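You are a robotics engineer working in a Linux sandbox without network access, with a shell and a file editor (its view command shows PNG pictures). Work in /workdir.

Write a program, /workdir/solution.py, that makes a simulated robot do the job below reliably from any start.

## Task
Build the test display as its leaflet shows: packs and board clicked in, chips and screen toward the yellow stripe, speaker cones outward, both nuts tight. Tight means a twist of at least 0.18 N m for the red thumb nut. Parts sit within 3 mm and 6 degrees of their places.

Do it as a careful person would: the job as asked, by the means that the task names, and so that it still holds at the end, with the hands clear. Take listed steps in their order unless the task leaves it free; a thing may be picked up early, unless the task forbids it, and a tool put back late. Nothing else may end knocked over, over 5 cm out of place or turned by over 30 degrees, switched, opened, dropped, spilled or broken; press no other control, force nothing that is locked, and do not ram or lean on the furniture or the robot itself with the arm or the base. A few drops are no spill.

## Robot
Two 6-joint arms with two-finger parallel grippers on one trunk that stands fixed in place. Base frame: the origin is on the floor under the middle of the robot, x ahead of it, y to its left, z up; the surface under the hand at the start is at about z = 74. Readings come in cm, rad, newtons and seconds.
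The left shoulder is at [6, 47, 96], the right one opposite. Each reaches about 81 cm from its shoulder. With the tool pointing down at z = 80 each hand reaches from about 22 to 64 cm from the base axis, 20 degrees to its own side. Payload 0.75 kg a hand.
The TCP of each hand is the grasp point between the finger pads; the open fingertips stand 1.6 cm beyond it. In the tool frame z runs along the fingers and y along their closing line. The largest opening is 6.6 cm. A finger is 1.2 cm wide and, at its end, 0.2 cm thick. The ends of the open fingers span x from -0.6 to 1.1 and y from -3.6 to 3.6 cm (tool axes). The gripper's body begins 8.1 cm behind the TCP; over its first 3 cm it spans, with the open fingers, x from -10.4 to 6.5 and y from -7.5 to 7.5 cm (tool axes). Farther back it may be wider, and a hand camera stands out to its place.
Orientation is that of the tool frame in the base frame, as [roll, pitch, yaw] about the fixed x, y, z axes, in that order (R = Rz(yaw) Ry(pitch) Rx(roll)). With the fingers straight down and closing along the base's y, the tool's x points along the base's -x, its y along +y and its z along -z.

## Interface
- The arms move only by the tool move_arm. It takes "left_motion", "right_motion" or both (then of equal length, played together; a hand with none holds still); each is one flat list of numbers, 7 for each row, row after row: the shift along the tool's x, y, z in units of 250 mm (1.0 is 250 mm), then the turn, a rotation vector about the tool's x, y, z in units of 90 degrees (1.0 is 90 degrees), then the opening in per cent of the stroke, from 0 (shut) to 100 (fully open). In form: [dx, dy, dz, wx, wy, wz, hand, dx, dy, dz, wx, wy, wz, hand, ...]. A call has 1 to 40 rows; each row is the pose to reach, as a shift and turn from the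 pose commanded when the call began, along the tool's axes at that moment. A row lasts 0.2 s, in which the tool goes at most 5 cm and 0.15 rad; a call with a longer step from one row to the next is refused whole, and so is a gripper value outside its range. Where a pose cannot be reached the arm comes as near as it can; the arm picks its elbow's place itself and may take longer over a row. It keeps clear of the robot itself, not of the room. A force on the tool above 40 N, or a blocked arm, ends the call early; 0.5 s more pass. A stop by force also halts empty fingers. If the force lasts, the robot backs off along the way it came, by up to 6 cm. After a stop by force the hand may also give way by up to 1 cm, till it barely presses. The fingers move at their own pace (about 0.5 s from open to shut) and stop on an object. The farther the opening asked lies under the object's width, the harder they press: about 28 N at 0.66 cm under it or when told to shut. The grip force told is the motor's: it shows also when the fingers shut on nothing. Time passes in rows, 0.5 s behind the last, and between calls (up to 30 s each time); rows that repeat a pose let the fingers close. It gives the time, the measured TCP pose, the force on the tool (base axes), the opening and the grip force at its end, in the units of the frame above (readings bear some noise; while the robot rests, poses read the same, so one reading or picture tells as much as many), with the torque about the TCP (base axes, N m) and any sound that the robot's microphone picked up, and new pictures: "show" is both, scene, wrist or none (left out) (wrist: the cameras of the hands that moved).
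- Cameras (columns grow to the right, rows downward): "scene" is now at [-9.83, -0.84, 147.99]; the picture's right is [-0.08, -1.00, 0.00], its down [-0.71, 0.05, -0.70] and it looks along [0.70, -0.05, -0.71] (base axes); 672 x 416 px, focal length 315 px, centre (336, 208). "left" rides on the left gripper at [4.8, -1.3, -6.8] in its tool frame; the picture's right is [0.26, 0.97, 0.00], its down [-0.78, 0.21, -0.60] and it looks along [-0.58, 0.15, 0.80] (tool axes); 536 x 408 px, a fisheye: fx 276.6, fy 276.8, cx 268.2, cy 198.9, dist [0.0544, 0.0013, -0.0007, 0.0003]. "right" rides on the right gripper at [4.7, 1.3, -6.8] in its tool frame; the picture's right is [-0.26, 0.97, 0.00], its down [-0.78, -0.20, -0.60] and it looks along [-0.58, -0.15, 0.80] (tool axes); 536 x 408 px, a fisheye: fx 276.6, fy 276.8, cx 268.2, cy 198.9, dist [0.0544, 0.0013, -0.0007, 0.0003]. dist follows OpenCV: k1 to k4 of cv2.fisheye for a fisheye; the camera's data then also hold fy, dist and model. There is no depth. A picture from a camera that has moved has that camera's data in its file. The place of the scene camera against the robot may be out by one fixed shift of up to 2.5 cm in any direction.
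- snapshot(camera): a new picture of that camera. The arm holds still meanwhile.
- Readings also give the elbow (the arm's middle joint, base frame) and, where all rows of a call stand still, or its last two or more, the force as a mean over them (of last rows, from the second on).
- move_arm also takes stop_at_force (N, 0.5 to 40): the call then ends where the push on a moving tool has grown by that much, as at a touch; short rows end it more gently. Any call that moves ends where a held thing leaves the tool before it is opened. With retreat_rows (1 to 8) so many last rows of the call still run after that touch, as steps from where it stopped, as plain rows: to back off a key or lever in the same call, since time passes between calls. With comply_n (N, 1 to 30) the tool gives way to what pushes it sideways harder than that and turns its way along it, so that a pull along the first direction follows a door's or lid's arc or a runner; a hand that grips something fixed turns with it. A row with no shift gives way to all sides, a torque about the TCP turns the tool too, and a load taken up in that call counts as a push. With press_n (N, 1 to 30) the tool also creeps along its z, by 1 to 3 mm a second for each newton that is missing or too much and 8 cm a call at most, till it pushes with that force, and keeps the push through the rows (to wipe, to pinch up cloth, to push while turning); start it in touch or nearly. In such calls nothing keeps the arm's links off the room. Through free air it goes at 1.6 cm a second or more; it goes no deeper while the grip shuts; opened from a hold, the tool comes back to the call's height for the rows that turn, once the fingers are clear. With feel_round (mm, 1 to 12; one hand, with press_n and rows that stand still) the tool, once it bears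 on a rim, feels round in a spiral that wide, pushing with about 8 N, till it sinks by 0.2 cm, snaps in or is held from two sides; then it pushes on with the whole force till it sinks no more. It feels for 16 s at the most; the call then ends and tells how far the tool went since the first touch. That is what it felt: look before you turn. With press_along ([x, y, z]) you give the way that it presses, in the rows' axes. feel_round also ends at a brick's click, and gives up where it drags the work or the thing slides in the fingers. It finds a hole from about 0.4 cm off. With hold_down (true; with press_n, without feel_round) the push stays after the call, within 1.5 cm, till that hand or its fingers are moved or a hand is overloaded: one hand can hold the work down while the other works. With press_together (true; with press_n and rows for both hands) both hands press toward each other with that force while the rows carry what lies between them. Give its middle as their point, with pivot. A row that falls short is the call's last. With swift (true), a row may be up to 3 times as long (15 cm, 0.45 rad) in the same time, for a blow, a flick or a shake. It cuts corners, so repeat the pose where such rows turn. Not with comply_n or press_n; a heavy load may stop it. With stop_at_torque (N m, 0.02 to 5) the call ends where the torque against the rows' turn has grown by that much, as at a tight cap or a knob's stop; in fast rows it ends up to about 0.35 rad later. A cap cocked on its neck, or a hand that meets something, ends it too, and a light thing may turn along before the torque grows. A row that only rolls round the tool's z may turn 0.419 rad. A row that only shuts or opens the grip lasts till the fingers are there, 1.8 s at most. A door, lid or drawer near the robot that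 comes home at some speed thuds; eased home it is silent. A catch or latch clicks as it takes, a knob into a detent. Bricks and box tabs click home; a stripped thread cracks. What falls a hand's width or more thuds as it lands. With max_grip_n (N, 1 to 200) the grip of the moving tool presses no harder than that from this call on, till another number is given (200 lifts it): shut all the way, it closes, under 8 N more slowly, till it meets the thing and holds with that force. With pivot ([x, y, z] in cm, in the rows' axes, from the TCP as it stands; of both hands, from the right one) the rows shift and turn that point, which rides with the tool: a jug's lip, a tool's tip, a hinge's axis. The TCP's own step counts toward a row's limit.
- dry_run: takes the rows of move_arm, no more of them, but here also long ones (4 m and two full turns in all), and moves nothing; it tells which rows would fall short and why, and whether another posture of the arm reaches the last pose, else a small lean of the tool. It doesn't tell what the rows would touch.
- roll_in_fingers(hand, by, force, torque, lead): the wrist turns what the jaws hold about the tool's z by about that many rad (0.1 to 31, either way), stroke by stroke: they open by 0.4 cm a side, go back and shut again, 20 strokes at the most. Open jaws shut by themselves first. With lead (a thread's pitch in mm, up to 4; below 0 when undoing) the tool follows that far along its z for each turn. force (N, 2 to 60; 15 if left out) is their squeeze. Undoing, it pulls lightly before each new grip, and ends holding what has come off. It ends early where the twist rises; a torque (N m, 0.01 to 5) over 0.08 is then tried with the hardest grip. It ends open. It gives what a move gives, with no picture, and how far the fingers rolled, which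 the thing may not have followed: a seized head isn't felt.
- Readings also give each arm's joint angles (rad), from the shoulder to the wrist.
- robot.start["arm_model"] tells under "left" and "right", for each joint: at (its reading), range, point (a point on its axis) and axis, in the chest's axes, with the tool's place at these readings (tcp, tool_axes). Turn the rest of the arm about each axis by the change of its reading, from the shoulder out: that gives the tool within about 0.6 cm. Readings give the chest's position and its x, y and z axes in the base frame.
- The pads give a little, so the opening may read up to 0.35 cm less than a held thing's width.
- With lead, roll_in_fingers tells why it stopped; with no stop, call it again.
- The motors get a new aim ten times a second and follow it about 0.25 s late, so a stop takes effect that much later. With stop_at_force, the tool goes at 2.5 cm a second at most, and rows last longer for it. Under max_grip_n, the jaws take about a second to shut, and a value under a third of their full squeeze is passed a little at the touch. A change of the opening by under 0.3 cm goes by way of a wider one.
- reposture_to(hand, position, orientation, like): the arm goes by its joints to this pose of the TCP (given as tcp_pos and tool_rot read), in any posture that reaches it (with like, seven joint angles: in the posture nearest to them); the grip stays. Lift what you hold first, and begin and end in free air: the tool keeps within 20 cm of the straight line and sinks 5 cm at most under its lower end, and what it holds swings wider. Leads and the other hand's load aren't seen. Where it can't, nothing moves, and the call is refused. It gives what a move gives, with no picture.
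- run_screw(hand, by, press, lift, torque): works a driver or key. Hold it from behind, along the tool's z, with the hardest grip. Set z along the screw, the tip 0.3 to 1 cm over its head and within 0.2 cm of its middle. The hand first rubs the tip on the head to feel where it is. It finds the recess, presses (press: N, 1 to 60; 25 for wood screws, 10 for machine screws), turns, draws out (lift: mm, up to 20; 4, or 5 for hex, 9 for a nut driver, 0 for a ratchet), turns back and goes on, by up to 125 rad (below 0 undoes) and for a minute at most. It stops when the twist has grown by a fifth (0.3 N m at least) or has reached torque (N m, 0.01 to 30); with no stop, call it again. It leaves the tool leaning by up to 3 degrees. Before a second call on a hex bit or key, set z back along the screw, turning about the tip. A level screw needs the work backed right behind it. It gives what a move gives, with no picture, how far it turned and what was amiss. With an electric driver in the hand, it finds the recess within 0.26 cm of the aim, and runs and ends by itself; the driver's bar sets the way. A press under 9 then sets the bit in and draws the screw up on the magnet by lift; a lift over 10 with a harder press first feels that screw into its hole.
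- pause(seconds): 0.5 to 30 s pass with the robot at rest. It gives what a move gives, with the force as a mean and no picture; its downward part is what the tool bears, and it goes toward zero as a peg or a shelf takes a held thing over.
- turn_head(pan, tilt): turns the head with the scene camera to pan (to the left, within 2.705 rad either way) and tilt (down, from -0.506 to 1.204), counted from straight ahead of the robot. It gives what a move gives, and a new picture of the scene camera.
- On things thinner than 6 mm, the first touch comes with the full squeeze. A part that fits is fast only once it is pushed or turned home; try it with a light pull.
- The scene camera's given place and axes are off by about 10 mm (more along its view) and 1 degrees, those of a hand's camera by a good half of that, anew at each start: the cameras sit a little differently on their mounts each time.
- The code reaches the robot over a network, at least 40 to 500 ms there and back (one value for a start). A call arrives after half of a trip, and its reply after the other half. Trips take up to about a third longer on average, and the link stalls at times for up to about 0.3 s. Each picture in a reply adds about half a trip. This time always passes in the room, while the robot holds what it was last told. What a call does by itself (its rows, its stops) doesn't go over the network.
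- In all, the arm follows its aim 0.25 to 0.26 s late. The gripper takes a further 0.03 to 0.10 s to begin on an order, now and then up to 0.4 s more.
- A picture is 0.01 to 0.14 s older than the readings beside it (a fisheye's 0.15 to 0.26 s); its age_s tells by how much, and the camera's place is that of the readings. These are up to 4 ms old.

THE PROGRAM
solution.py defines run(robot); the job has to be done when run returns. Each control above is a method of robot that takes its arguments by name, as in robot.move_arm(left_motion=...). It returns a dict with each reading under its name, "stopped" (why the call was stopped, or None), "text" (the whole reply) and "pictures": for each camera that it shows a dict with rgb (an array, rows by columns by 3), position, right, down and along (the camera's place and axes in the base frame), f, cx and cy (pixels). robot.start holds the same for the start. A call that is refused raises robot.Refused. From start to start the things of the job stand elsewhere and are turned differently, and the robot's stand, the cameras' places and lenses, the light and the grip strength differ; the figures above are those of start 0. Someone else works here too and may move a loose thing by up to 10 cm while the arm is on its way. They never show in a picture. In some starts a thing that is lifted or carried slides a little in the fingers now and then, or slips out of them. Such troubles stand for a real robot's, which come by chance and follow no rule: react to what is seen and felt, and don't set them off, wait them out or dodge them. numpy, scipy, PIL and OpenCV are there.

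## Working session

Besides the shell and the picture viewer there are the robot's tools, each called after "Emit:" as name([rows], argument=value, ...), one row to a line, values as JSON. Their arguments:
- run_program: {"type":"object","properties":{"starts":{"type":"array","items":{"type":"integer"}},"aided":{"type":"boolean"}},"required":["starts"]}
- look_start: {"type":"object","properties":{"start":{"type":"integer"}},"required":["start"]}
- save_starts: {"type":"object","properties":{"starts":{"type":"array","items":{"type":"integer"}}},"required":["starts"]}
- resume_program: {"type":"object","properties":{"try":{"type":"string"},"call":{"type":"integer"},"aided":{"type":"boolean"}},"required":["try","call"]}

Start 0 reads:
clock: 0.0
left_tcp_pos: [37.04, 19.19, 99.06]
left_tool_rot: [3.131, -0.01, 3.138]
left_ft_force: [0.5, 0.0, 0.3]
left_torque: [-0.01, 0.02, -0.01]
left_gripper_width: 6.59
left_grip_force: 0.1
left_joint angles: [0.73, 0.22, 0.0, 1.517, 0.0, 1.419, 0.726]
left_elbow: [15.2, 38.7, 123.99]
right_tcp_pos: [27.84, -7.51, 105.13]
right_tool_rot: [-3.129, -0.007, -3.137]
right_ft_force: [0.7, 0.9, 0.5]
right_torque: [-0.01, 0.02, 0.01]
right_gripper_width: 6.59
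right_grip_force: 0.1
right_joint angles: [1.065, 0.337, 0.0, 1.141, 0.002, 1.677, 1.059]
right_elbow: [13.49, -33.4, 122.29]
chest position: [0.01, 0.0, 96.01]
chest axes: [[1.0, 0.0, 0.0], [0.0, 1.0, 0.0], [0.0, 0.0, 1.0]]
head pan, tilt: [-0.077, 0.792]
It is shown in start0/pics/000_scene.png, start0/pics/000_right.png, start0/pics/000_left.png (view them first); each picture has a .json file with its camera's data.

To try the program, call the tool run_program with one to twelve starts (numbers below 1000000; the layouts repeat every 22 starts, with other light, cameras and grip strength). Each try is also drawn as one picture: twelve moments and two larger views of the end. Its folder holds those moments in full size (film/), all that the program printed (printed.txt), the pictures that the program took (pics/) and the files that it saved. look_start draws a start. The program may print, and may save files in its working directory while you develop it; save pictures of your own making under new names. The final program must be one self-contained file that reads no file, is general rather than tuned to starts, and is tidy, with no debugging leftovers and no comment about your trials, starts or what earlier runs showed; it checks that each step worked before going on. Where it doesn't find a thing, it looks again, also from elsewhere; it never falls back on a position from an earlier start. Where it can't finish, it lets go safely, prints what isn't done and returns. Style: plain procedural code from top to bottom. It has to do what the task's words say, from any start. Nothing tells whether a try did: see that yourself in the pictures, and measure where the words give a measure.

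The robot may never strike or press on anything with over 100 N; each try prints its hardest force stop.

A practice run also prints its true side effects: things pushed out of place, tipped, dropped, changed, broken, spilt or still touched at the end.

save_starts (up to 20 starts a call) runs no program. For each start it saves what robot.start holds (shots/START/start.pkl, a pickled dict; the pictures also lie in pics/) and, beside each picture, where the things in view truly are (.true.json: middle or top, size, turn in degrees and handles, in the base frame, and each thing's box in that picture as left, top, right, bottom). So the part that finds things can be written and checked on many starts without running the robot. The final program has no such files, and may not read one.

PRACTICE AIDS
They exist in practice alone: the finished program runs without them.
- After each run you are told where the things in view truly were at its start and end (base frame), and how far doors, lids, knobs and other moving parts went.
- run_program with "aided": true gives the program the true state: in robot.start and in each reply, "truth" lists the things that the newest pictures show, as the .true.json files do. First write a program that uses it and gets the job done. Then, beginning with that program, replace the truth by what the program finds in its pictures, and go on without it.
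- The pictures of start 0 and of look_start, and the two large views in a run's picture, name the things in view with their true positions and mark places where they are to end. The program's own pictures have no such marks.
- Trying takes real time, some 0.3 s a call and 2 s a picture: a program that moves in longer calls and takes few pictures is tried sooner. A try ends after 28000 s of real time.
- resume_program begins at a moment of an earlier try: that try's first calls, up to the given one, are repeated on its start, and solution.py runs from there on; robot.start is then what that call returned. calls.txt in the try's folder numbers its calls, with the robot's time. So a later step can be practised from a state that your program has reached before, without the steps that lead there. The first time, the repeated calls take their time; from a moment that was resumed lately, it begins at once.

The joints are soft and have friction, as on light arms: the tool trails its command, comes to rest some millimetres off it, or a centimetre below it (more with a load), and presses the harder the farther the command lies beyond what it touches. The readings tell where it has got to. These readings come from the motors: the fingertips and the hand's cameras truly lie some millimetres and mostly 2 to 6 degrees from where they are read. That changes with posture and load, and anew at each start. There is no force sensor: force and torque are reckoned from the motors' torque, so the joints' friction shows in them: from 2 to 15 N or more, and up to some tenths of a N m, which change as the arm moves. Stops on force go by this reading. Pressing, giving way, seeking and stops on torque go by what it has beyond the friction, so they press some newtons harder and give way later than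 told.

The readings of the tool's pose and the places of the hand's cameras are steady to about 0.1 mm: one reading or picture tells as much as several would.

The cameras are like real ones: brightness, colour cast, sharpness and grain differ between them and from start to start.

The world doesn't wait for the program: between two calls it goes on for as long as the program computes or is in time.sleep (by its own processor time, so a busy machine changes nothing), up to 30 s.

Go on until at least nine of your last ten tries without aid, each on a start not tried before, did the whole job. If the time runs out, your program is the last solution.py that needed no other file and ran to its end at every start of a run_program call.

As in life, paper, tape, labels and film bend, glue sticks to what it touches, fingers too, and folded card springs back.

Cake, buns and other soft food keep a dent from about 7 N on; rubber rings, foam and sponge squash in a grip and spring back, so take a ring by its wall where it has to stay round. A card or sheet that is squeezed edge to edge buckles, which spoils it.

```bash
cd /workdir; ls -laR . | head -60; cat start0/pics/*.json; nproc; free -g; python3 --version
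```

```text
.:
total 16
drwxr-xr-x  4 agent agent 4096 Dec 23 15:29 .
drwxr-xr-x 22 root  root  4096 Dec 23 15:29 ..
drwxr-xr-x  2 agent agent 4096 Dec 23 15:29 pics
drwxr-xr-x  3 agent agent 4096 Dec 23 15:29 start0

./pics:
total 8
drwxr-xr-x 2 agent agent 4096 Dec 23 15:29 .
drwxr-xr-x 4 agent agent 4096 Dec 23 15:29 ..

./start0:
total 12
drwxr-xr-x 3 agent agent 4096 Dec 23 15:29 .
drwxr-xr-x 4 agent agent 4096 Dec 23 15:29 ..
drwxr-xr-x 2 agent agent 4096 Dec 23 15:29 pics

./start0/pics:
total 1104
drwxr-xr-x 2 agent agent   4096 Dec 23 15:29 .
drwxr-xr-x 3 agent agent   4096 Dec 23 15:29 ..
-rw-r--r-- 1 agent agent    269 Jan  1  1970 000_left.json
-rw-r--r-- 1 agent agent 396039 Jan  1  1970 000_left.png
-rw-r--r-- 1 agent agent    274 Jan  1  1970 000_right.json
-rw-r--r-- 1 agent agent 355179 Jan  1  1970 000_right.png
-rw-r--r-- 1 agent agent    197 Jan  1  1970 000_scene.json
-rw-r--r-- 1 agent agent 355075 Jan  1  1970 000_scene.png
{"position": [32.3, 17.89, 105.8], "right": [-0.2514, 0.9678, 0.0121], "down": [0.7819, 0.1957, 0.592], "along": [0.5705, 0.1582, -0.8059], "f": 276.6, "cx": 268.2, "cy": 198.9, "fy": 276.8, "dist": [0.0544, 0.0013, -0.0007, 0.0003], "model": "fisheye", "age_s": 0.231}{"position": [23.17, -6.26, 111.82], "right": [0.2525, 0.9675, -0.0133], "down": [0.7801, -0.1954, 0.5943], "along": [0.5724, -0.1605, -0.8041], "f": 276.6, "cx": 268.2, "cy": 198.9, "fy": 276.8, "dist": [0.0544, 0.0013, -0.0007, 0.0003], "model": "fisheye", "age_s": 0.225}{"position": [-9.83, -0.84, 147.99], "right": [-0.0765, -0.9971, 0.0], "down": [-0.7103, 0.0545, -0.7018], "along": [0.6997, -0.0537, -0.7124], "f": 315.3, "cx": 336.0, "cy": 208.0, "age_s": 0.048}2
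               total        used        free      shared  buff/cache   available
Mem:               3           0           3           0           0           3
Swap:              0           0           0
Python 3.13.15
```

View /workdir/start0/pics/000_scene.png

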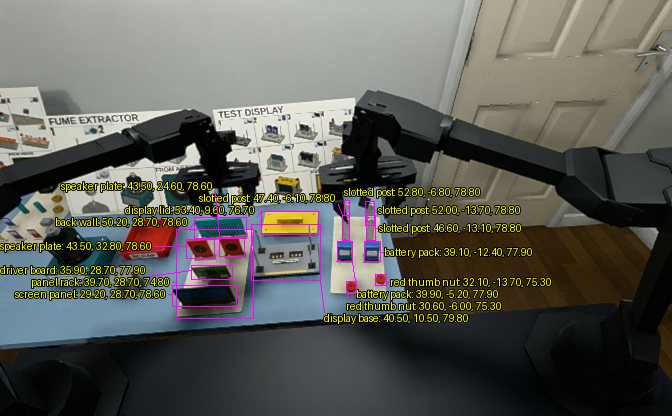

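View /workdir/start0/pics/000_right.png

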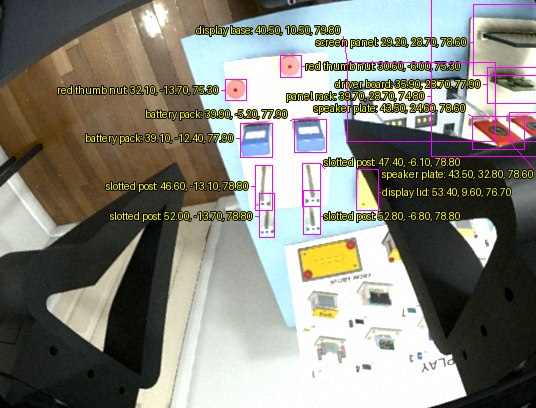

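View /workdir/start0/pics/000_left.png

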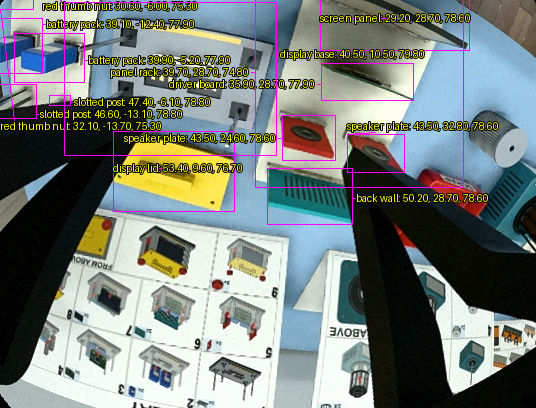

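Emit:
save_starts(starts=[0,1,2,3,4,5,6,7,8,9,10,11,12,13,14,15,16,17,18,19])

```text
shots/0: start.pkl, pics/000_scene.true.json, pics/000_right.true.json, pics/000_left.true.json
shots/1: start.pkl, pics/000_scene.true.json, pics/000_right.true.json, pics/000_left.true.json
shots/2: start.pkl, pics/000_scene.true.json, pics/000_right.true.json, pics/000_left.true.json
shots/3: start.pkl, pics/000_scene.true.json, pics/000_right.true.json, pics/000_left.true.json
shots/4: start.pkl, pics/000_scene.true.json, pics/000_right.true.json, pics/000_left.true.json
shots/5: start.pkl, pics/000_scene.true.json, pics/000_right.true.json, pics/000_left.true.json
shots/6: start.pkl, pics/000_scene.true.json, pics/000_right.true.json, pics/000_left.true.json
shots/7: start.pkl, pics/000_scene.true.json, pics/000_right.true.json, pics/000_left.true.json
shots/8: start.pkl, pics/000_scene.true.json, pics/000_right.true.json, pics/000_left.true.json
shots/9: start.pkl, pics/000_scene.true.json, pics/000_right.true.json, pics/000_left.true.json
shots/10: start.pkl, pics/000_scene.true.json, pics/000_right.true.json, pics/000_left.true.json
shots/11: start.pkl, pics/000_scene.true.json, pics/000_right.true.json, pics/000_left.true.json
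shots/12: start.pkl, pics/000_scene.true.json, pics/000_right.true.json, pics/000_left.true.json
shots/13: start.pkl, pics/000_scene.true.json, pics/000_right.true.json, pics/000_left.true.json
shots/14: start.pkl, pics/000_scene.true.json, pics/000_right.true.json, pics/000_left.true.json
shots/15: start.pkl, pics/000_scene.true.json, pics/000_right.true.json, pics/000_left.true.json
shots/16: start.pkl, pics/000_scene.true.json, pics/000_right.true.json, pics/000_left.true.json
shots/17: start.pkl, pics/000_scene.true.json, pics/000_right.true.json, pics/000_left.true.json
shots/18: start.pkl, pics/000_scene.true.json, pics/000_right.true.json, pics/000_left.true.json
shots/19: start.pkl, pics/000_scene.true.json, pics/000_right.true.json, pics/000_left.true.json
```

Emit:
save_starts(starts=[20,21,22,23])

```text
shots/20: start.pkl, pics/000_scene.true.json, pics/000_right.true.json, pics/000_left.true.json
shots/21: start.pkl, pics/000_scene.true.json, pics/000_right.true.json, pics/000_left.true.json
shots/22: start.pkl, pics/000_scene.true.json, pics/000_right.true.json, pics/000_left.true.json
shots/23: start.pkl, pics/000_scene.true.json, pics/000_right.true.json, pics/000_left.true.json
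```

```bash
cd /workdir; ls -R shots/0; cat shots/0/pics/000_scene.true.json; echo; python3 -c "
import pickle
d=pickle.load(open('shots/0/start.pkl','rb'))
for k,v in d.items():
    if k=='pictures':
        for c,p in v.items(): print(c,{a:(b if a!='rgb' else b.shape) for a,b in p.items()})
    else: print(k,':',v)
"; pip list 2>/dev/null
```

```text
shots/0:
pics
start.pkl

shots/0/pics:
000_left.json
000_left.png
000_left.true.json
000_right.json
000_right.png
000_right.true.json
000_scene.json
000_scene.png
000_scene.true.json
{"time_s": 0.0, "things": [{"name": "screen panel", "centre": [29.2, 28.7, 78.6], "size": [12.5, 0.5, 7.9], "yaw": -90.0, "tilt": 0, "foot_top_z": [74.6, 82.5], "box": [172, 285, 236, 306]}, {"name": "back wall", "centre": [50.2, 28.7, 78.6], "size": [12.5, 0.5, 7.9], "yaw": -90.0, "tilt": 0, "foot_top_z": [74.6, 82.5], "box": [194, 217, 246, 238]}, {"name": "display lid", "centre": [53.4, 9.6, 76.7], "size": [16.0, 8.4, 2.4], "yaw": -94.0, "tilt": 0, "foot_top_z": [75.5, 77.9], "box": [261, 211, 318, 234]}, {"name": "slotted post", "centre": [47.4, -6.1, 78.8], "size": [2.0, 2.0, 8.5], "yaw": -96.0, "tilt": 0, "foot_top_z": [74.6, 83.1], "box": [342, 215, 349, 240]}, {"name": "slotted post", "centre": [46.6, -13.1, 78.8], "size": [2.0, 2.0, 8.5], "yaw": -96.0, "tilt": 0, "foot_top_z": [74.6, 83.1], "box": [366, 215, 375, 240]}, {"name": "slotted post", "centre": [52.8, -6.8, 78.8], "size": [2.0, 2.0, 8.5], "yaw": -96.0, "tilt": 0, "foot_top_z": [74.6, 83.1], "box": [344, 200, 349, 215]}, {"name": "slotted post", "centre": [52.0, -13.7, 78.8], "size": [2.0, 2.0, 8.5], "yaw": -96.0, "tilt": 0, "foot_top_z": [74.6, 83.1], "box": [365, 201, 374, 225]}, {"name": "speaker plate", "centre": [43.5, 32.8, 78.6], "size": [4.9, 1.2, 7.9], "yaw": -90.0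, "tilt": 0, "foot_top_z": [74.6, 82.5], "box": [186, 239, 214, 258]}, {"name": "speaker plate", "centre": [43.5, 24.6, 78.6], "size": [4.9, 1.2, 7.9], "yaw": -90.0, "tilt": 0, "foot_top_z": [74.6, 82.5], "box": [219, 237, 244, 256]}, {"name": "driver board", "centre": [35.9, 28.7, 77.9], "size": [8.4, 0.4, 6.4], "yaw": -90.0, "tilt": 3, "foot_top_z": [74.7, 81.1], "box": [191, 265, 232, 279]}, {"name": "battery pack", "centre": [39.9, -5.2, 77.9], "size": [3.8, 2.0, 6.6], "yaw": -96.0, "tilt": 0, "foot_top_z": [74.6, 81.2], "box": [337, 241, 352, 261]}, {"name": "red thumb nut", "centre": [30.6, -6.0, 75.3], "size": [2.6, 2.6, 1.5], "yaw": -165.0, "tilt": 0, "foot_top_z": [74.6, 76.1], "box": [346, 281, 356, 292]}, {"name": "battery pack", "centre": [39.1, -12.4, 77.9], "size": [3.8, 2.0, 6.6], "yaw": -96.0, "tilt": 0, "foot_top_z": [74.6, 81.2], "box": [364, 241, 380, 261]}, {"name": "red thumb nut", "centre": [32.1, -13.7, 75.3], "size": [2.6, 2.6, 1.5], "yaw": -157.0, "tilt": 0, "foot_top_z": [74.6, 76.1], "box": [375, 274, 386, 285]}, {"name": "display base", "centre": [40.5, 10.5, 79.8], "size": [17.6, 10.0, 11.6], "yaw": -90.0, "tilt": 0, "foot_top_z": [74.0, 85.6], "box": [251, 224, 320, 280]}, {"name": "panel rack", "centre": [39.7, 28.7, 74.8], "size": [15.6, 26.0, 1.6], "yaw": -90.0, "tilt": 0, "foot_top_z": [74.0, 75.6], "box": [176, 229, 253, 318]}]}
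stopped : None
text : clock: 0.0
left_tcp_pos: [37.04, 19.19, 99.06]
left_tool_rot: [3.131, -0.01, 3.138]
left_ft_force: [0.5, 0.0, 0.3]
left_torque: [-0.01, 0.02, -0.01]
left_gripper_width: 6.59
left_grip_force: 0.1
left_joint angles: [0.73, 0.22, 0.0, 1.517, 0.0, 1.419, 0.726]
left_elbow: [15.2, 38.7, 123.99]
right_tcp_pos: [27.84, -7.51, 105.13]
right_tool_rot: [-3.129, -0.007, -3.137]
right_ft_force: [0.7, 0.9, 0.5]
right_torque: [-0.01, 0.02, 0.01]
right_gripper_width: 6.59
right_grip_force: 0.1
right_joint angles: [1.065, 0.337, 0.0, 1.141, 0.002, 1.677, 1.059]
right_elbow: [13.49, -33.4, 122.29]
chest position: [0.01, 0.0, 96.01]
chest axes: [[1.0, 0.0, 0.0], [0.0, 1.0, 0.0], [0.0, 0.0, 1.0]]
head pan, tilt: [-0.077, 0.792]
clock : 0.0
left_tcp_pos : [37.04, 19.19, 99.06]
left_tool_rot : [3.131, -0.01, 3.138]
left_ft_force : [0.5, 0.0, 0.3]
left_torque : [-0.01, 0.02, -0.01]
left_gripper_width : 6.59
left_grip_force : 0.1
left_joint angles : [0.73, 0.22, 0.0, 1.517, 0.0, 1.419, 0.726]
left_elbow : [15.2, 38.7, 123.99]
right_tcp_pos : [27.84, -7.51, 105.13]
right_tool_rot : [-3.129, -0.007, -3.137]
right_ft_force : [0.7, 0.9, 0.5]
right_torque : [-0.01, 0.02, 0.01]
right_gripper_width : 6.59
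right_grip_force : 0.1
right_joint angles : [1.065, 0.337, 0.0, 1.141, 0.002, 1.677, 1.059]
right_elbow : [13.49, -33.4, 122.29]
chest position : [0.01, 0.0, 96.01]
chest axes : [[1.0, 0.0, 0.0], [0.0, 1.0, 0.0], [0.0, 0.0, 1.0]]
head pan, tilt : [-0.077, 0.792]
scene {'position': array([ -9.83,  -0.84, 147.99]), 'right': array([-0.0765, -0.9971,  0.    ]), 'down': array([-0.7103,  0.0545, -0.7018]), 'along': array([ 0.6997, -0.0537, -0.7124]), 'f': 315.3, 'cx': 336.0, 'cy': 208.0, 'age_s': 0.048, 'rgb': (416, 672, 3)}
right {'position': array([ 23.17,  -6.26, 111.82]), 'right': array([ 0.2525,  0.9675, -0.0133]), 'down': array([ 0.7801, -0.1954,  0.5943]), 'along': array([ 0.5724, -0.1605, -0.8041]), 'f': 276.6, 'cx': 268.2, 'cy': 198.9, 'fy': 276.8, 'dist': array([ 0.0544,  0.0013, -0.0007,  0.0003]), 'model': 'fisheye', 'age_s': 0.225, 'rgb': (408, 536, 3)}
left {'position': array([ 32.3 ,  17.89, 105.8 ]), 'right': array([-0.2514,  0.9678,  0.0121]), 'down': array([0.7819, 0.1957, 0.592 ]), 'along': array([ 0.5705,  0.1582, -0.8059]), 'f': 276.6, 'cx': 268.2, 'cy': 198.9, 'fy': 276.8, 'dist': array([ 0.0544,  0.0013, -0.0007,  0.0003]), 'model': 'fisheye', 'age_s': 0.231, 'rgb': (408, 536, 3)}
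arm_model : {'left': {'at': [0.73042, 0.22044, 0.0, 1.51617, -0.00017, 1.41965, 0.72693], 'range': [[-3.05433, 3.05433], [-1.81514, 1.22173], [0.0, 0.0], [0.03491, 3.10669], [-3.05433, 3.05433], [-1.8326, 2.19911], [-3.05433, 3.05433]], 'point': [[6.0, 47.0, -4.81], [6.0, 47.0, 0.0], [6.0, 47.0, 0.0], [15.22, 38.75, 27.97], [29.91, 25.59, 24.67], [37.26, 19.01, 23.02], [37.14, 19.11, 12.54]], 'axis': [[0.0, 0.0, -1.0], [0.6671, 0.7449, 0.0], [0.0, 0.0, 0.0], [0.6671, 0.7449, 0.0], [-0.7347, 0.658, 0.1651], [0.6672, 0.7449, 0.0002], [0.0109, -0.01, 0.9999]], 'slides': [False, False, False, False, False, False, False], 'tcp': [37.05, 19.21, 3.05], 'tool_axes': [[-0.9999, 0.0027, 0.0101], [0.0028, 0.9999, 0.01], [-0.0101, 0.01, -0.9999]]}, 'right': {'at': [1.06552, 0.33737, 0.0, 1.1411, 0.00105, 1.67796, 1.05907], 'range': [[-3.05433, 3.05433], [-1.81514, 1.22173], [0.0, 0.0], [0.03491, 3.10669], [-3.05433, 3.05433], [-1.8326, 2.19911], [-3.05433, 3.05433]], 'point': [[6.0, -47.0, -4.8], [6.0, -47.0, 0.0], [6.0, -47.0, 0.0], [13.53, -33.39, 26.34], [23.17, -15.97, 28.18], [27.99, -7.25, 29.1], [27.91, -7.39, 18.63]], 'axis': [[0.0, 0.0, 1.0], [-0.875, 0.4841, 0.0], [0.0, 0.0, 0.0], [-0.875, 0.4841, 0.0], [0.4821, 0.8713, 0.0921], [-0.875, 0.484, 0.0011], [-0.0082, -0.0126, -0.9999]], 'slides': [False, False, False, False, False, False, False], 'tcp': [27.83, -7.51, 9.13], 'tool_axes': [[-1.0, -0.0057, 0.0075], [-0.0057, 0.9999, -0.0125], [-0.0074, -0.0126, -0.9999]]}}
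```

```bash
cd /workdir; mkdir -p v; python3 -c "
import sys, numpy, scipy, cv2, PIL
print(numpy.__version__, scipy.__version__, cv2.__version__, PIL.__version__)
"; python3 -c "import matplotlib" ; python3 -c "import torch"; python3 -c "import numba"; python3 -c "import mujoco"; which gcc g++ cc; ls /usr/local/lib/python3.13/site-packages
python3 -c "
import json,pickle
for s in range(24):
    T=json.load(open(f'shots/{s}/pics/000_scene.true.json'))['things']
    d=pickle.load(open(f'shots/{s}/start.pkl','rb'))
    print('==',s,d['left_tcp_pos'],d['right_tcp_pos'],d['head pan, tilt'],d['pictures']['scene']['f'],d['pictures']['left']['f'])
    print('   '+'; '.join(f\"{t['name'].split()[-1]} {t['centre']} {t['yaw']:.0f}\" for t in T))
"
```

```text
2.3.5 1.16.1 4.12.0 12.3.0
== 0 [37.04, 19.19, 99.06] [27.84, -7.51, 105.13] [-0.077, 0.792] 315.3 276.6
   panel [29.2, 28.7, 78.6] -90; wall [50.2, 28.7, 78.6] -90; lid [53.4, 9.6, 76.7] -94; post [47.4, -6.1, 78.8] -96; post [46.6, -13.1, 78.8] -96; post [52.8, -6.8, 78.8] -96; post [52.0, -13.7, 78.8] -96; plate [43.5, 32.8, 78.6] -90; plate [43.5, 24.6, 78.6] -90; board [35.9, 28.7, 77.9] -90; pack [39.9, -5.2, 77.9] -96; nut [30.6, -6.0, 75.3] -165; pack [39.1, -12.4, 77.9] -96; nut [32.1, -13.7, 75.3] -157; base [40.5, 10.5, 79.8] -90; rack [39.7, 28.7, 74.8] -90
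== 1 [27.82, 7.76, 107.63] [26.7, -10.88, 106.21] [0.003, 0.819] 310.5 276.6
   panel [31.6, 23.0, 78.6] -93; wall [52.6, 21.8, 78.6] -93; lid [56.3, -1.8, 76.7] -113; post [51.9, -16.8, 78.8] -88; post [52.2, -23.8, 78.8] -88; post [57.4, -16.6, 78.8] -88; post [57.7, -23.6, 78.8] -88; plate [46.1, 26.2, 78.6] -93; plate [45.7, 18.1, 78.6] -93; board [38.3, 22.6, 77.9] -93; pack [44.4, -16.9, 77.9] -88; nut [38.3, -19.3, 75.3] -13; pack [44.7, -24.1, 77.9] -88; nut [39.2, -26.3, 75.3] -139; base [40.5, 0.5, 79.8] -90; board [47.1, -20.4, 75.2] -88
== 2 [27.6, 8.5, 107.13] [30.29, -18.23, 107.86] [-0.333, 0.843] 258.2 276.6
   panel [30.6, 19.4, 78.6] -92; wall [51.6, 18.8, 78.6] -92; lid [56.5, 0.5, 76.7] -78; post [53.1, -15.2, 78.8] -85; post [53.8, -22.1, 78.8] -85; post [58.6, -14.7, 78.8] -85; post [59.3, -21.6, 78.8] -85; plate [45.1, 23.1, 78.6] -92; plate [44.9, 14.9, 78.6] -92; board [37.4, 19.2, 77.9] -92; pack [45.6, -15.8, 77.9] -85; nut [39.0, -15.3, 75.3] 102; pack [46.3, -23.0, 77.9] -85; nut [39.3, -23.5, 75.3] 95; base [40.5, 0.5, 79.8] -90; rack [41.1, 19.1, 74.8] -92
== 3 [35.03, 2.96, 95.29] [39.97, -30.04, 98.27] [-0.023, 0.789] 298.6 276.6
   panel [34.9, 13.1, 78.6] -89; wall [55.9, 13.4, 78.6] -89; lid [53.0, -9.6, 76.7] -96; post [50.6, -25.7, 78.8] -89; post [50.8, -32.7, 78.8] -89; post [56.1, -25.6, 78.8] -89; post [56.3, -32.6, 78.8] -89; plate [49.2, 17.4, 78.6] -89; plate [49.3, 9.2, 78.6] -89; board [41.6, 13.2, 77.9] -89; pack [36.5, -22.7, 75.6] 96; nut [36.1, -26.1, 75.3] 91; pack [43.3, -33.0, 77.9] -89; nut [36.3, -33.1, 75.3] 91; base [40.5, -9.5, 79.8] -90; board [45.7, -29.3, 75.2] -89
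== 4 [31.41, 16.22, 104.54] [27.98, -7.03, 106.24] [0.227, 0.785] 279.2 276.6
   panel [39.5, 24.9, 78.6] -82; wall [60.3, 27.8, 78.6] -82; lid [59.9, 6.0, 76.7] -93; post [50.6, -9.4, 78.8] -83; post [51.5, -16.4, 78.8] -83; post [56.1, -8.7, 78.8] -83; post [57.0, -15.6, 78.8] -83; plate [53.2, 30.9, 78.6] -82; plate [54.3, 22.8, 78.6] -82; board [46.2, 25.8, 77.9] -82; pack [43.1, -10.3, 77.9] -83; nut [36.2, -11.3, 75.3] 97; pack [47.3, -12.2, 77.9] 107; nut [35.3, -16.9, 75.3] -124; base [45.5, 5.5, 79.8] -90; rack [49.9, 26.3, 74.8] -82
== 5 [32.59, 13.64, 104.75] [35.73, -21.62, 105.72] [0.178, 0.845] 269.3 276.6
   panel [33.3, 22.6, 78.6] -93; wall [54.3, 21.6, 78.6] -93; lid [56.1, 1.2, 76.7] -82; post [48.3, -14.7, 78.8] -83; post [49.2, -21.7, 78.8] -83; post [53.8, -14.0, 78.8] -83; post [54.7, -21.0, 78.8] -83; plate [47.8, 26.0, 78.6] -93; plate [47.4, 17.8, 78.6] -93; board [40.0, 22.3, 77.9] -93; pack [40.9, -15.6, 77.9] -83; nut [34.0, -16.5, 75.3] 97; pack [45.8, -22.7, 77.9] 104; nut [41.8, -23.8, 75.7] -152; board [43.8, -18.8, 75.2] -83; base [40.5, 0.5, 79.8] -90
== 6 [35.82, 21.46, 98.37] [41.37, -76.77, 97.17] [0.222, 0.871] 345.0 276.6
   panel [29.7, 28.2, 78.6] -91; wall [50.7, 28.0, 78.6] -91; lid [54.4, 5.3, 76.7] -70; post [54.5, -11.3, 78.8] -89; post [54.6, -18.3, 78.8] -89; post [60.0, -11.2, 78.8] -89; post [60.1, -18.2, 78.8] -89; plate [44.1, 32.1, 78.6] -91; plate [44.0, 23.9, 78.6] -91; board [36.4, 28.1, 77.9] -91; pack [50.8, -13.7, 77.9] -101; nut [40.0, -11.4, 75.3] 91; pack [47.1, -18.5, 77.9] -89; nut [42.4, -17.0, 75.3] -167; rack [40.2, 28.1, 74.8] -91; base [40.5, 5.5, 79.8] -90
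== 7 [33.13, 12.12, 100.73] [37.85, -17.39, 97.75] [0.089, 0.899] 334.5 276.6
   panel [33.0, 20.6, 78.6] -85; wall [54.0, 22.4, 78.6] -85; lid [53.9, -1.7, 76.7] -101; post [44.3, -16.1, 78.8] -86; post [44.8, -23.1, 78.8] -86; post [49.8, -15.8, 78.8] -86; post [50.2, -22.7, 78.8] -86; plate [47.0, 25.9, 78.6] -85; plate [47.7, 17.7, 78.6] -85; board [39.7, 21.2, 77.9] -85; pack [40.4, -21.6, 77.9] -87; nut [29.2, -19.5, 75.3] 7; pack [32.1, -24.9, 75.6] 128; nut [34.4, -16.2, 75.4] 161; board [39.5, -20.0, 75.2] -86; base [40.5, 0.5, 79.8] -90
== 8 [32.27, 14.39, 103.86] [36.04, -20.92, 98.85] [-0.164, 0.878] 339.0 276.6
   panel [30.6, 19.0, 78.6] -90; wall [51.6, 18.9, 78.6] -90; lid [53.2, 0.1, 76.7] -77; post [53.2, -15.1, 78.8] -91; post [53.0, -22.1, 78.8] -91; post [58.7, -15.3, 78.8] -91; post [58.5, -22.3, 78.8] -91; plate [45.0, 23.0, 78.6] -90; plate [45.0, 14.8, 78.6] -90; board [37.4, 19.0, 77.9] -90; pack [48.8, -13.5, 77.9] 69; nut [46.8, -19.0, 75.6] -60; pack [42.4, -16.1, 77.9] -89; nut [38.5, -21.8, 75.3] 89; board [48.1, -18.5, 75.2] -91; rack [41.1, 18.9, 74.8] -90
== 9 [27.88, 7.69, 107.66] [36.46, -20.27, 103.47] [-0.251, 1.045] 342.2 276.6
   panel [32.2, 17.7, 78.6] -89; wall [53.2, 18.0, 78.6] -89; lid [50.8, -4.0, 76.7] -78; post [43.9, -20.5, 78.8] -95; post [43.3, -27.5, 78.8] -95; post [49.4, -21.0, 78.8] -95; post [48.8, -28.0, 78.8] -95; plate [46.5, 22.0, 78.6] -89; plate [46.6, 13.8, 78.6] -89; board [38.9, 17.8, 77.9] -89; pack [39.4, -19.2, 77.9] 72; nut [29.1, -21.5, 75.3] 102; pack [32.0, -17.4, 77.9] 166; nut [28.8, -26.3, 75.3] 85; board [38.6, -23.6, 75.2] -95; base [35.5, -4.5, 79.8] -90
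== 10 [28.5, 4.29, 104.54] [36.52, -26.31, 99.46] [0.091, 0.833] 271.4 276.6
   panel [38.4, 16.4, 78.6] -86; wall [59.3, 17.8, 78.6] -86; lid [59.2, -5.2, 76.7] -85; post [56.0, -20.2, 78.8] -95; post [55.5, -27.2, 78.8] -95; post [61.5, -20.7, 78.8] -95; post [61.0, -27.6, 78.8] -95; plate [52.4, 21.4, 78.6] -86; plate [53.0, 13.3, 78.6] -86; board [45.1, 16.8, 77.9] -86; pack [40.4, -27.5, 77.9] 137; nut [43.9, -18.8, 75.3] 157; pack [48.0, -26.7, 77.9] -95; nut [52.0, -24.7, 75.3] -5; board [50.8, -23.3, 75.2] -95; base [45.5, -4.5, 79.8] -90
== 11 [28.56, 4.01, 105.83] [30.16, -18.33, 108.5] [0.204, 1.007] 315.6 276.6
   panel [30.9, 18.0, 78.6] -95; wall [51.8, 16.3, 78.6] -95; lid [51.9, -6.5, 76.7] -82; post [49.5, -20.2, 78.8] -89; post [49.7, -27.2, 78.8] -89; post [55.0, -20.1, 78.8] -89; post [55.1, -27.1, 78.8] -89; plate [45.6, 20.9, 78.6] -95; plate [44.9, 12.7, 78.6] -95; board [37.6, 17.5, 77.9] -95; pack [42.0, -20.3, 77.9] -89; nut [32.8, -22.0, 75.3] -15; pack [42.2, -27.5, 77.9] -89; nut [37.8, -29.4, 75.3] 109; base [35.5, -4.5, 79.8] -90; rack [41.4, 17.1, 74.8] -95
== 12 [33.44, 11.07, 101.44] [31.65, -15.64, 105.02] [0.166, 1.056] 334.1 276.6
   panel [29.7, 23.9, 78.6] -90; wall [50.7, 23.8, 78.6] -90; lid [51.1, 4.9, 76.7] -91; post [46.3, -16.3, 78.8] -95; post [45.7, -23.3, 78.8] -95; post [51.8, -16.8, 78.8] -95; post [51.2, -23.8, 78.8] -95; plate [44.0, 27.9, 78.6] -90; plate [44.0, 19.7, 78.6] -90; board [36.4, 23.8, 77.9] -90; pack [38.8, -15.6, 77.9] -95; nut [31.9, -15.1, 75.3] 85; pack [31.5, -19.1, 75.6] 92; nut [29.4, -26.0, 75.1] 50; base [35.5, 0.5, 79.8] -90; rack [40.2, 23.8, 74.8] -90
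== 13 [28.27, 5.62, 104.61] [37.13, -31.85, 104.24] [-0.003, 0.794] 315.5 276.6
   panel [30.6, 13.8, 78.6] -90; wall [51.6, 13.7, 78.6] -90; lid [49.3, -4.0, 76.7] -87; post [44.0, -20.0, 78.8] -94; post [43.5, -27.0, 78.8] -94; post [49.4, -20.4, 78.8] -94; post [48.9, -27.4, 78.8] -94; plate [45.0, 17.8, 78.6] -90; plate [45.0, 9.6, 78.6] -90; board [37.3, 13.8, 77.9] -90; pack [36.5, -19.4, 77.9] -94; nut [29.5, -19.0, 75.3] 86; pack [30.2, -23.8, 75.6] -123; nut [39.0, -28.3, 75.3] -55; board [38.7, -23.1, 75.2] -94; base [35.5, -4.5, 79.8] -90
== 14 [30.64, 17.65, 105.84] [27.2, -9.72, 107.43] [-0.101, 0.993] 303.8 276.6
   panel [31.3, 25.5, 78.6] -93; wall [52.3, 24.4, 78.6] -93; lid [50.9, 3.4, 76.7] -95; post [47.6, -11.9, 78.8] -92; post [47.7, -19.0, 78.9] -94; post [53.1, -12.1, 78.8] -92; post [52.9, -19.1, 78.8] -92; plate [45.8, 28.8, 78.6] -93; plate [45.4, 20.6, 78.6] -93; board [38.0, 25.1, 77.9] -93; pack [40.2, -11.6, 77.9] -92; nut [32.6, -13.5, 75.3] 103; pack [43.8, -17.9, 77.7] 79; nut [32.9, -18.4, 75.3] 88; base [35.5, 5.5, 79.8] -90; rack [41.8, 24.9, 74.8] -93
== 15 [33.43, 11.32, 98.8] [37.36, -23.75, 105.3] [0.291, 0.808] 280.9 276.6
   panel [29.7, 22.1, 78.6] -93; wall [50.7, 21.2, 78.6] -93; lid [53.7, -0.5, 76.7] -85; post [45.5, -16.9, 78.8] -88; post [45.7, -23.9, 78.8] -88; post [51.0, -16.8, 78.8] -89; post [51.1, -23.8, 78.8] -89; plate [44.2, 25.6, 78.6] -93; plate [43.9, 17.4, 78.6] -93; board [36.4, 21.8, 77.9] -93; pack [43.3, -19.7, 75.6] 36; nut [31.0, -17.1, 75.3] 91; pack [38.1, -24.1, 77.9] -89; nut [31.1, -24.1, 75.3] 91; base [40.5, 0.5, 79.8] -90; rack [40.2, 21.7, 74.8] -93
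== 16 [35.07, 2.09, 95.29] [42.76, -32.48, 100.56] [0.012, 0.939] 294.9 276.6
   panel [38.5, 11.1, 78.6] -86; wall [59.4, 12.6, 78.6] -86; lid [59.1, -9.3, 76.7] -105; post [49.9, -26.6, 78.8] -94; post [49.4, -33.6, 78.8] -94; post [55.4, -27.0, 78.8] -94; post [54.9, -33.9, 78.8] -94; plate [52.5, 16.2, 78.6] -86; plate [53.1, 8.0, 78.6] -86; board [45.2, 11.6, 77.9] -86; pack [41.4, -27.1, 78.5] 146; nut [35.9, -27.2, 75.3] -159; pack [44.7, -32.9, 77.9] 85; nut [39.3, -33.0, 75.3] -138; base [45.5, -9.5, 79.8] -90; board [44.7, -29.8, 75.2] -94
== 17 [28.81, 1.22, 103.46] [41.17, -32.48, 102.42] [-0.276, 0.925] 293.1 276.6
   panel [30.7, 10.6, 78.6] -93; wall [51.7, 9.6, 78.6] -93; lid [51.7, -9.2, 76.7] -94; post [54.7, -25.0, 78.9] -94; post [54.2, -32.1, 78.9] -90; post [59.9, -25.5, 78.8] -94; post [59.5, -32.5, 78.8] -94; plate [45.2, 14.0, 78.6] -93; plate [44.9, 5.8, 78.6] -93; board [37.4, 10.3, 77.9] -93; pack [50.8, -25.7, 77.8] -76; nut [39.9, -24.2, 75.3] 86; pack [50.1, -33.6, 77.5] 90; nut [40.4, -28.8, 75.3] -173; board [49.2, -28.3, 75.2] -94; base [40.5, -9.5, 79.8] -90
== 18 [28.6, -2.64, 95.35] [29.99, -34.27, 108.14] [0.044, 1.014] 288.0 276.6
   panel [29.1, 5.4, 78.6] -89; wall [50.1, 5.9, 78.6] -89; lid [47.1, -15.2, 76.7] -93; post [42.4, -30.0, 78.8] -95; post [41.8, -37.0, 78.8] -95; post [47.9, -30.5, 78.8] -95; post [47.3, -37.4, 78.8] -95; plate [43.4, 9.9, 78.6] -89; plate [43.6, 1.7, 78.6] -89; board [35.9, 5.6, 77.9] -89; pack [30.0, -32.9, 76.4] -46; nut [28.0, -28.7, 75.3] 85; pack [31.5, -36.9, 77.9] -99; nut [27.2, -35.8, 75.4] 85; base [35.5, -14.5, 79.8] -90; rack [39.6, 5.7, 74.8] -89
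== 19 [37.93, 17.35, 99.2] [35.51, -21.93, 106.68] [0.098, 0.918] 254.5 276.6
   panel [31.4, 19.1, 78.6] -91; wall [52.4, 18.8, 78.6] -91; lid [52.8, 0.2, 76.7] -80; post [52.3, -15.9, 78.8] -97; post [51.4, -22.8, 78.8] -97; post [57.8, -16.5, 78.8] -97; post [56.9, -23.5, 78.8] -97; plate [45.8, 23.0, 78.6] -91; plate [45.7, 14.8, 78.6] -91; board [38.1, 19.0, 77.9] -91; pack [44.9, -14.9, 77.9] -97; nut [41.0, -15.0, 75.3] 178; pack [48.5, -13.4, 77.9] 83; nut [38.9, -19.8, 75.3] 56; rack [41.9, 19.0, 74.8] -91; base [40.5, 0.5, 79.8] -90
== 20 [34.81, 4.72, 99.23] [43.5, -32.65, 102.34] [-0.037, 0.826] 289.2 276.6
   panel [28.9, 14.1, 78.6] -84; wall [49.8, 16.3, 78.6] -84; lid [54.2, -5.5, 76.7] -90; post [44.0, -20.7, 78.8] -85; post [44.6, -27.7, 78.8] -85; post [49.5, -20.2, 78.8] -85; post [50.1, -27.2, 78.8] -85; plate [42.7, 19.6, 78.6] -84; plate [43.6, 11.5, 78.6] -84; board [35.6, 14.8, 77.9] -84; pack [30.4, -27.9, 77.9] 114; nut [32.8, -22.3, 75.3] -7; pack [37.1, -28.4, 77.9] -85; nut [40.5, -25.7, 75.3] 93; base [40.5, -4.5, 79.8] -90; rack [39.3, 15.2, 74.8] -84
== 21 [43.07, 35.63, 100.88] [33.82, -9.87, 99.67] [0.12, 0.857] 276.4 276.6
   panel [34.7, 33.4, 78.6] -99; wall [55.4, 30.0, 78.6] -99; lid [52.9, 11.9, 76.7] -91; post [44.7, -4.2, 78.8] -85; post [45.3, -11.2, 78.8] -85; post [50.1, -3.8, 78.8] -85; post [50.7, -10.7, 78.8] -85; plate [49.5, 35.1, 78.6] -99; plate [48.2, 27.0, 78.6] -99; board [41.3, 32.3, 77.9] -99; pack [39.8, -4.3, 77.9] -87; nut [31.2, -5.8, 75.3] -75; pack [37.8, -12.0, 77.9] -85; nut [30.8, -12.5, 75.3] 95; board [40.0, -8.2, 75.2] -85; rack [45.0, 31.7, 74.8] -99
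== 22 [34.98, 22.94, 108.42] [33.86, -9.57, 97.58] [0.084, 1.014] 338.0 276.6
   panel [29.2, 28.7, 78.6] -90; wall [50.2, 28.7, 78.6] -90; lid [53.4, 9.6, 76.7] -94; post [47.4, -6.1, 78.8] -96; post [46.6, -13.1, 78.8] -96; post [52.8, -6.7, 78.8] -96; post [52.0, -13.7, 78.8] -96; plate [43.5, 32.8, 78.6] -90; plate [43.5, 24.6, 78.6] -90; board [35.9, 28.7, 77.9] -90; pack [39.9, -5.2, 77.9] -96; nut [30.6, -6.0, 75.3] -165; pack [39.1, -12.3, 77.9] -96; nut [32.1, -13.7, 75.3] -157; board [42.0, -9.0, 75.2] -96; base [40.5, 10.5, 79.8] -90
== 23 [34.08, 8.97, 99.58] [36.05, -21.02, 105.38] [-0.079, 1.018] 296.0 276.6
   panel [31.6, 23.0, 78.6] -93; wall [52.6, 21.8, 78.6] -93; lid [56.3, -1.8, 76.7] -113; post [51.9, -16.8, 78.8] -88; post [52.2, -23.8, 78.8] -88; post [57.4, -16.6, 78.8] -88; post [57.7, -23.6, 78.8] -88; plate [46.1, 26.2, 78.6] -93; plate [45.7, 18.1, 78.6] -93; board [38.3, 22.6, 77.9] -93; pack [44.4, -16.9, 77.9] -88; nut [38.3, -19.3, 75.3] -13; pack [44.7, -24.1, 77.9] -88; nut [39.2, -26.3, 75.3] -139; base [40.5, 0.5, 79.8] -90; rack [42.1, 22.4, 74.8] -93Traceback (most recent call last):
  File "<string>", line 1, in <module>
    import matplotlib
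ModuleNotFoundError: No module named 'matplotlib'
Traceback (most recent call last):
  File "<string>", line 1, in <module>
    import torch
ModuleNotFoundError: No module named 'torch'
Traceback (most recent call last):
  File "<string>", line 1, in <module>
    import numba
ModuleNotFoundError: No module named 'numba'
which: no gcc in (/usr/local/sbin:/usr/local/bin:/usr/sbin:/usr/bin:/sbin:/bin)
which: no g++ in (/usr/local/sbin:/usr/local/bin:/usr/sbin:/usr/bin:/sbin:/bin)
which: no cc in (/usr/local/sbin:/usr/local/bin:/usr/sbin:/usr/bin:/sbin:/bin)
```

```bash
cd /workdir; python3 -c "
import cv2,numpy as np
ims=[cv2.imread(f'shots/{s}/pics/000_scene.png') for s in range(12)]
cv2.imwrite('v/m.png',np.vstack([np.hstack(ims[i*3:i*3+3]) for i in range(4)]))
im=cv2.imread('shots/0/pics/000_left.png'); cv2.imwrite('v/a.png',cv2.resize(cv2.rotate(im,cv2.ROTATE_180),None,fx=3,fy=3,interpolation=cv2.INTER_CUBIC))
"
```

```text
(no output)
```

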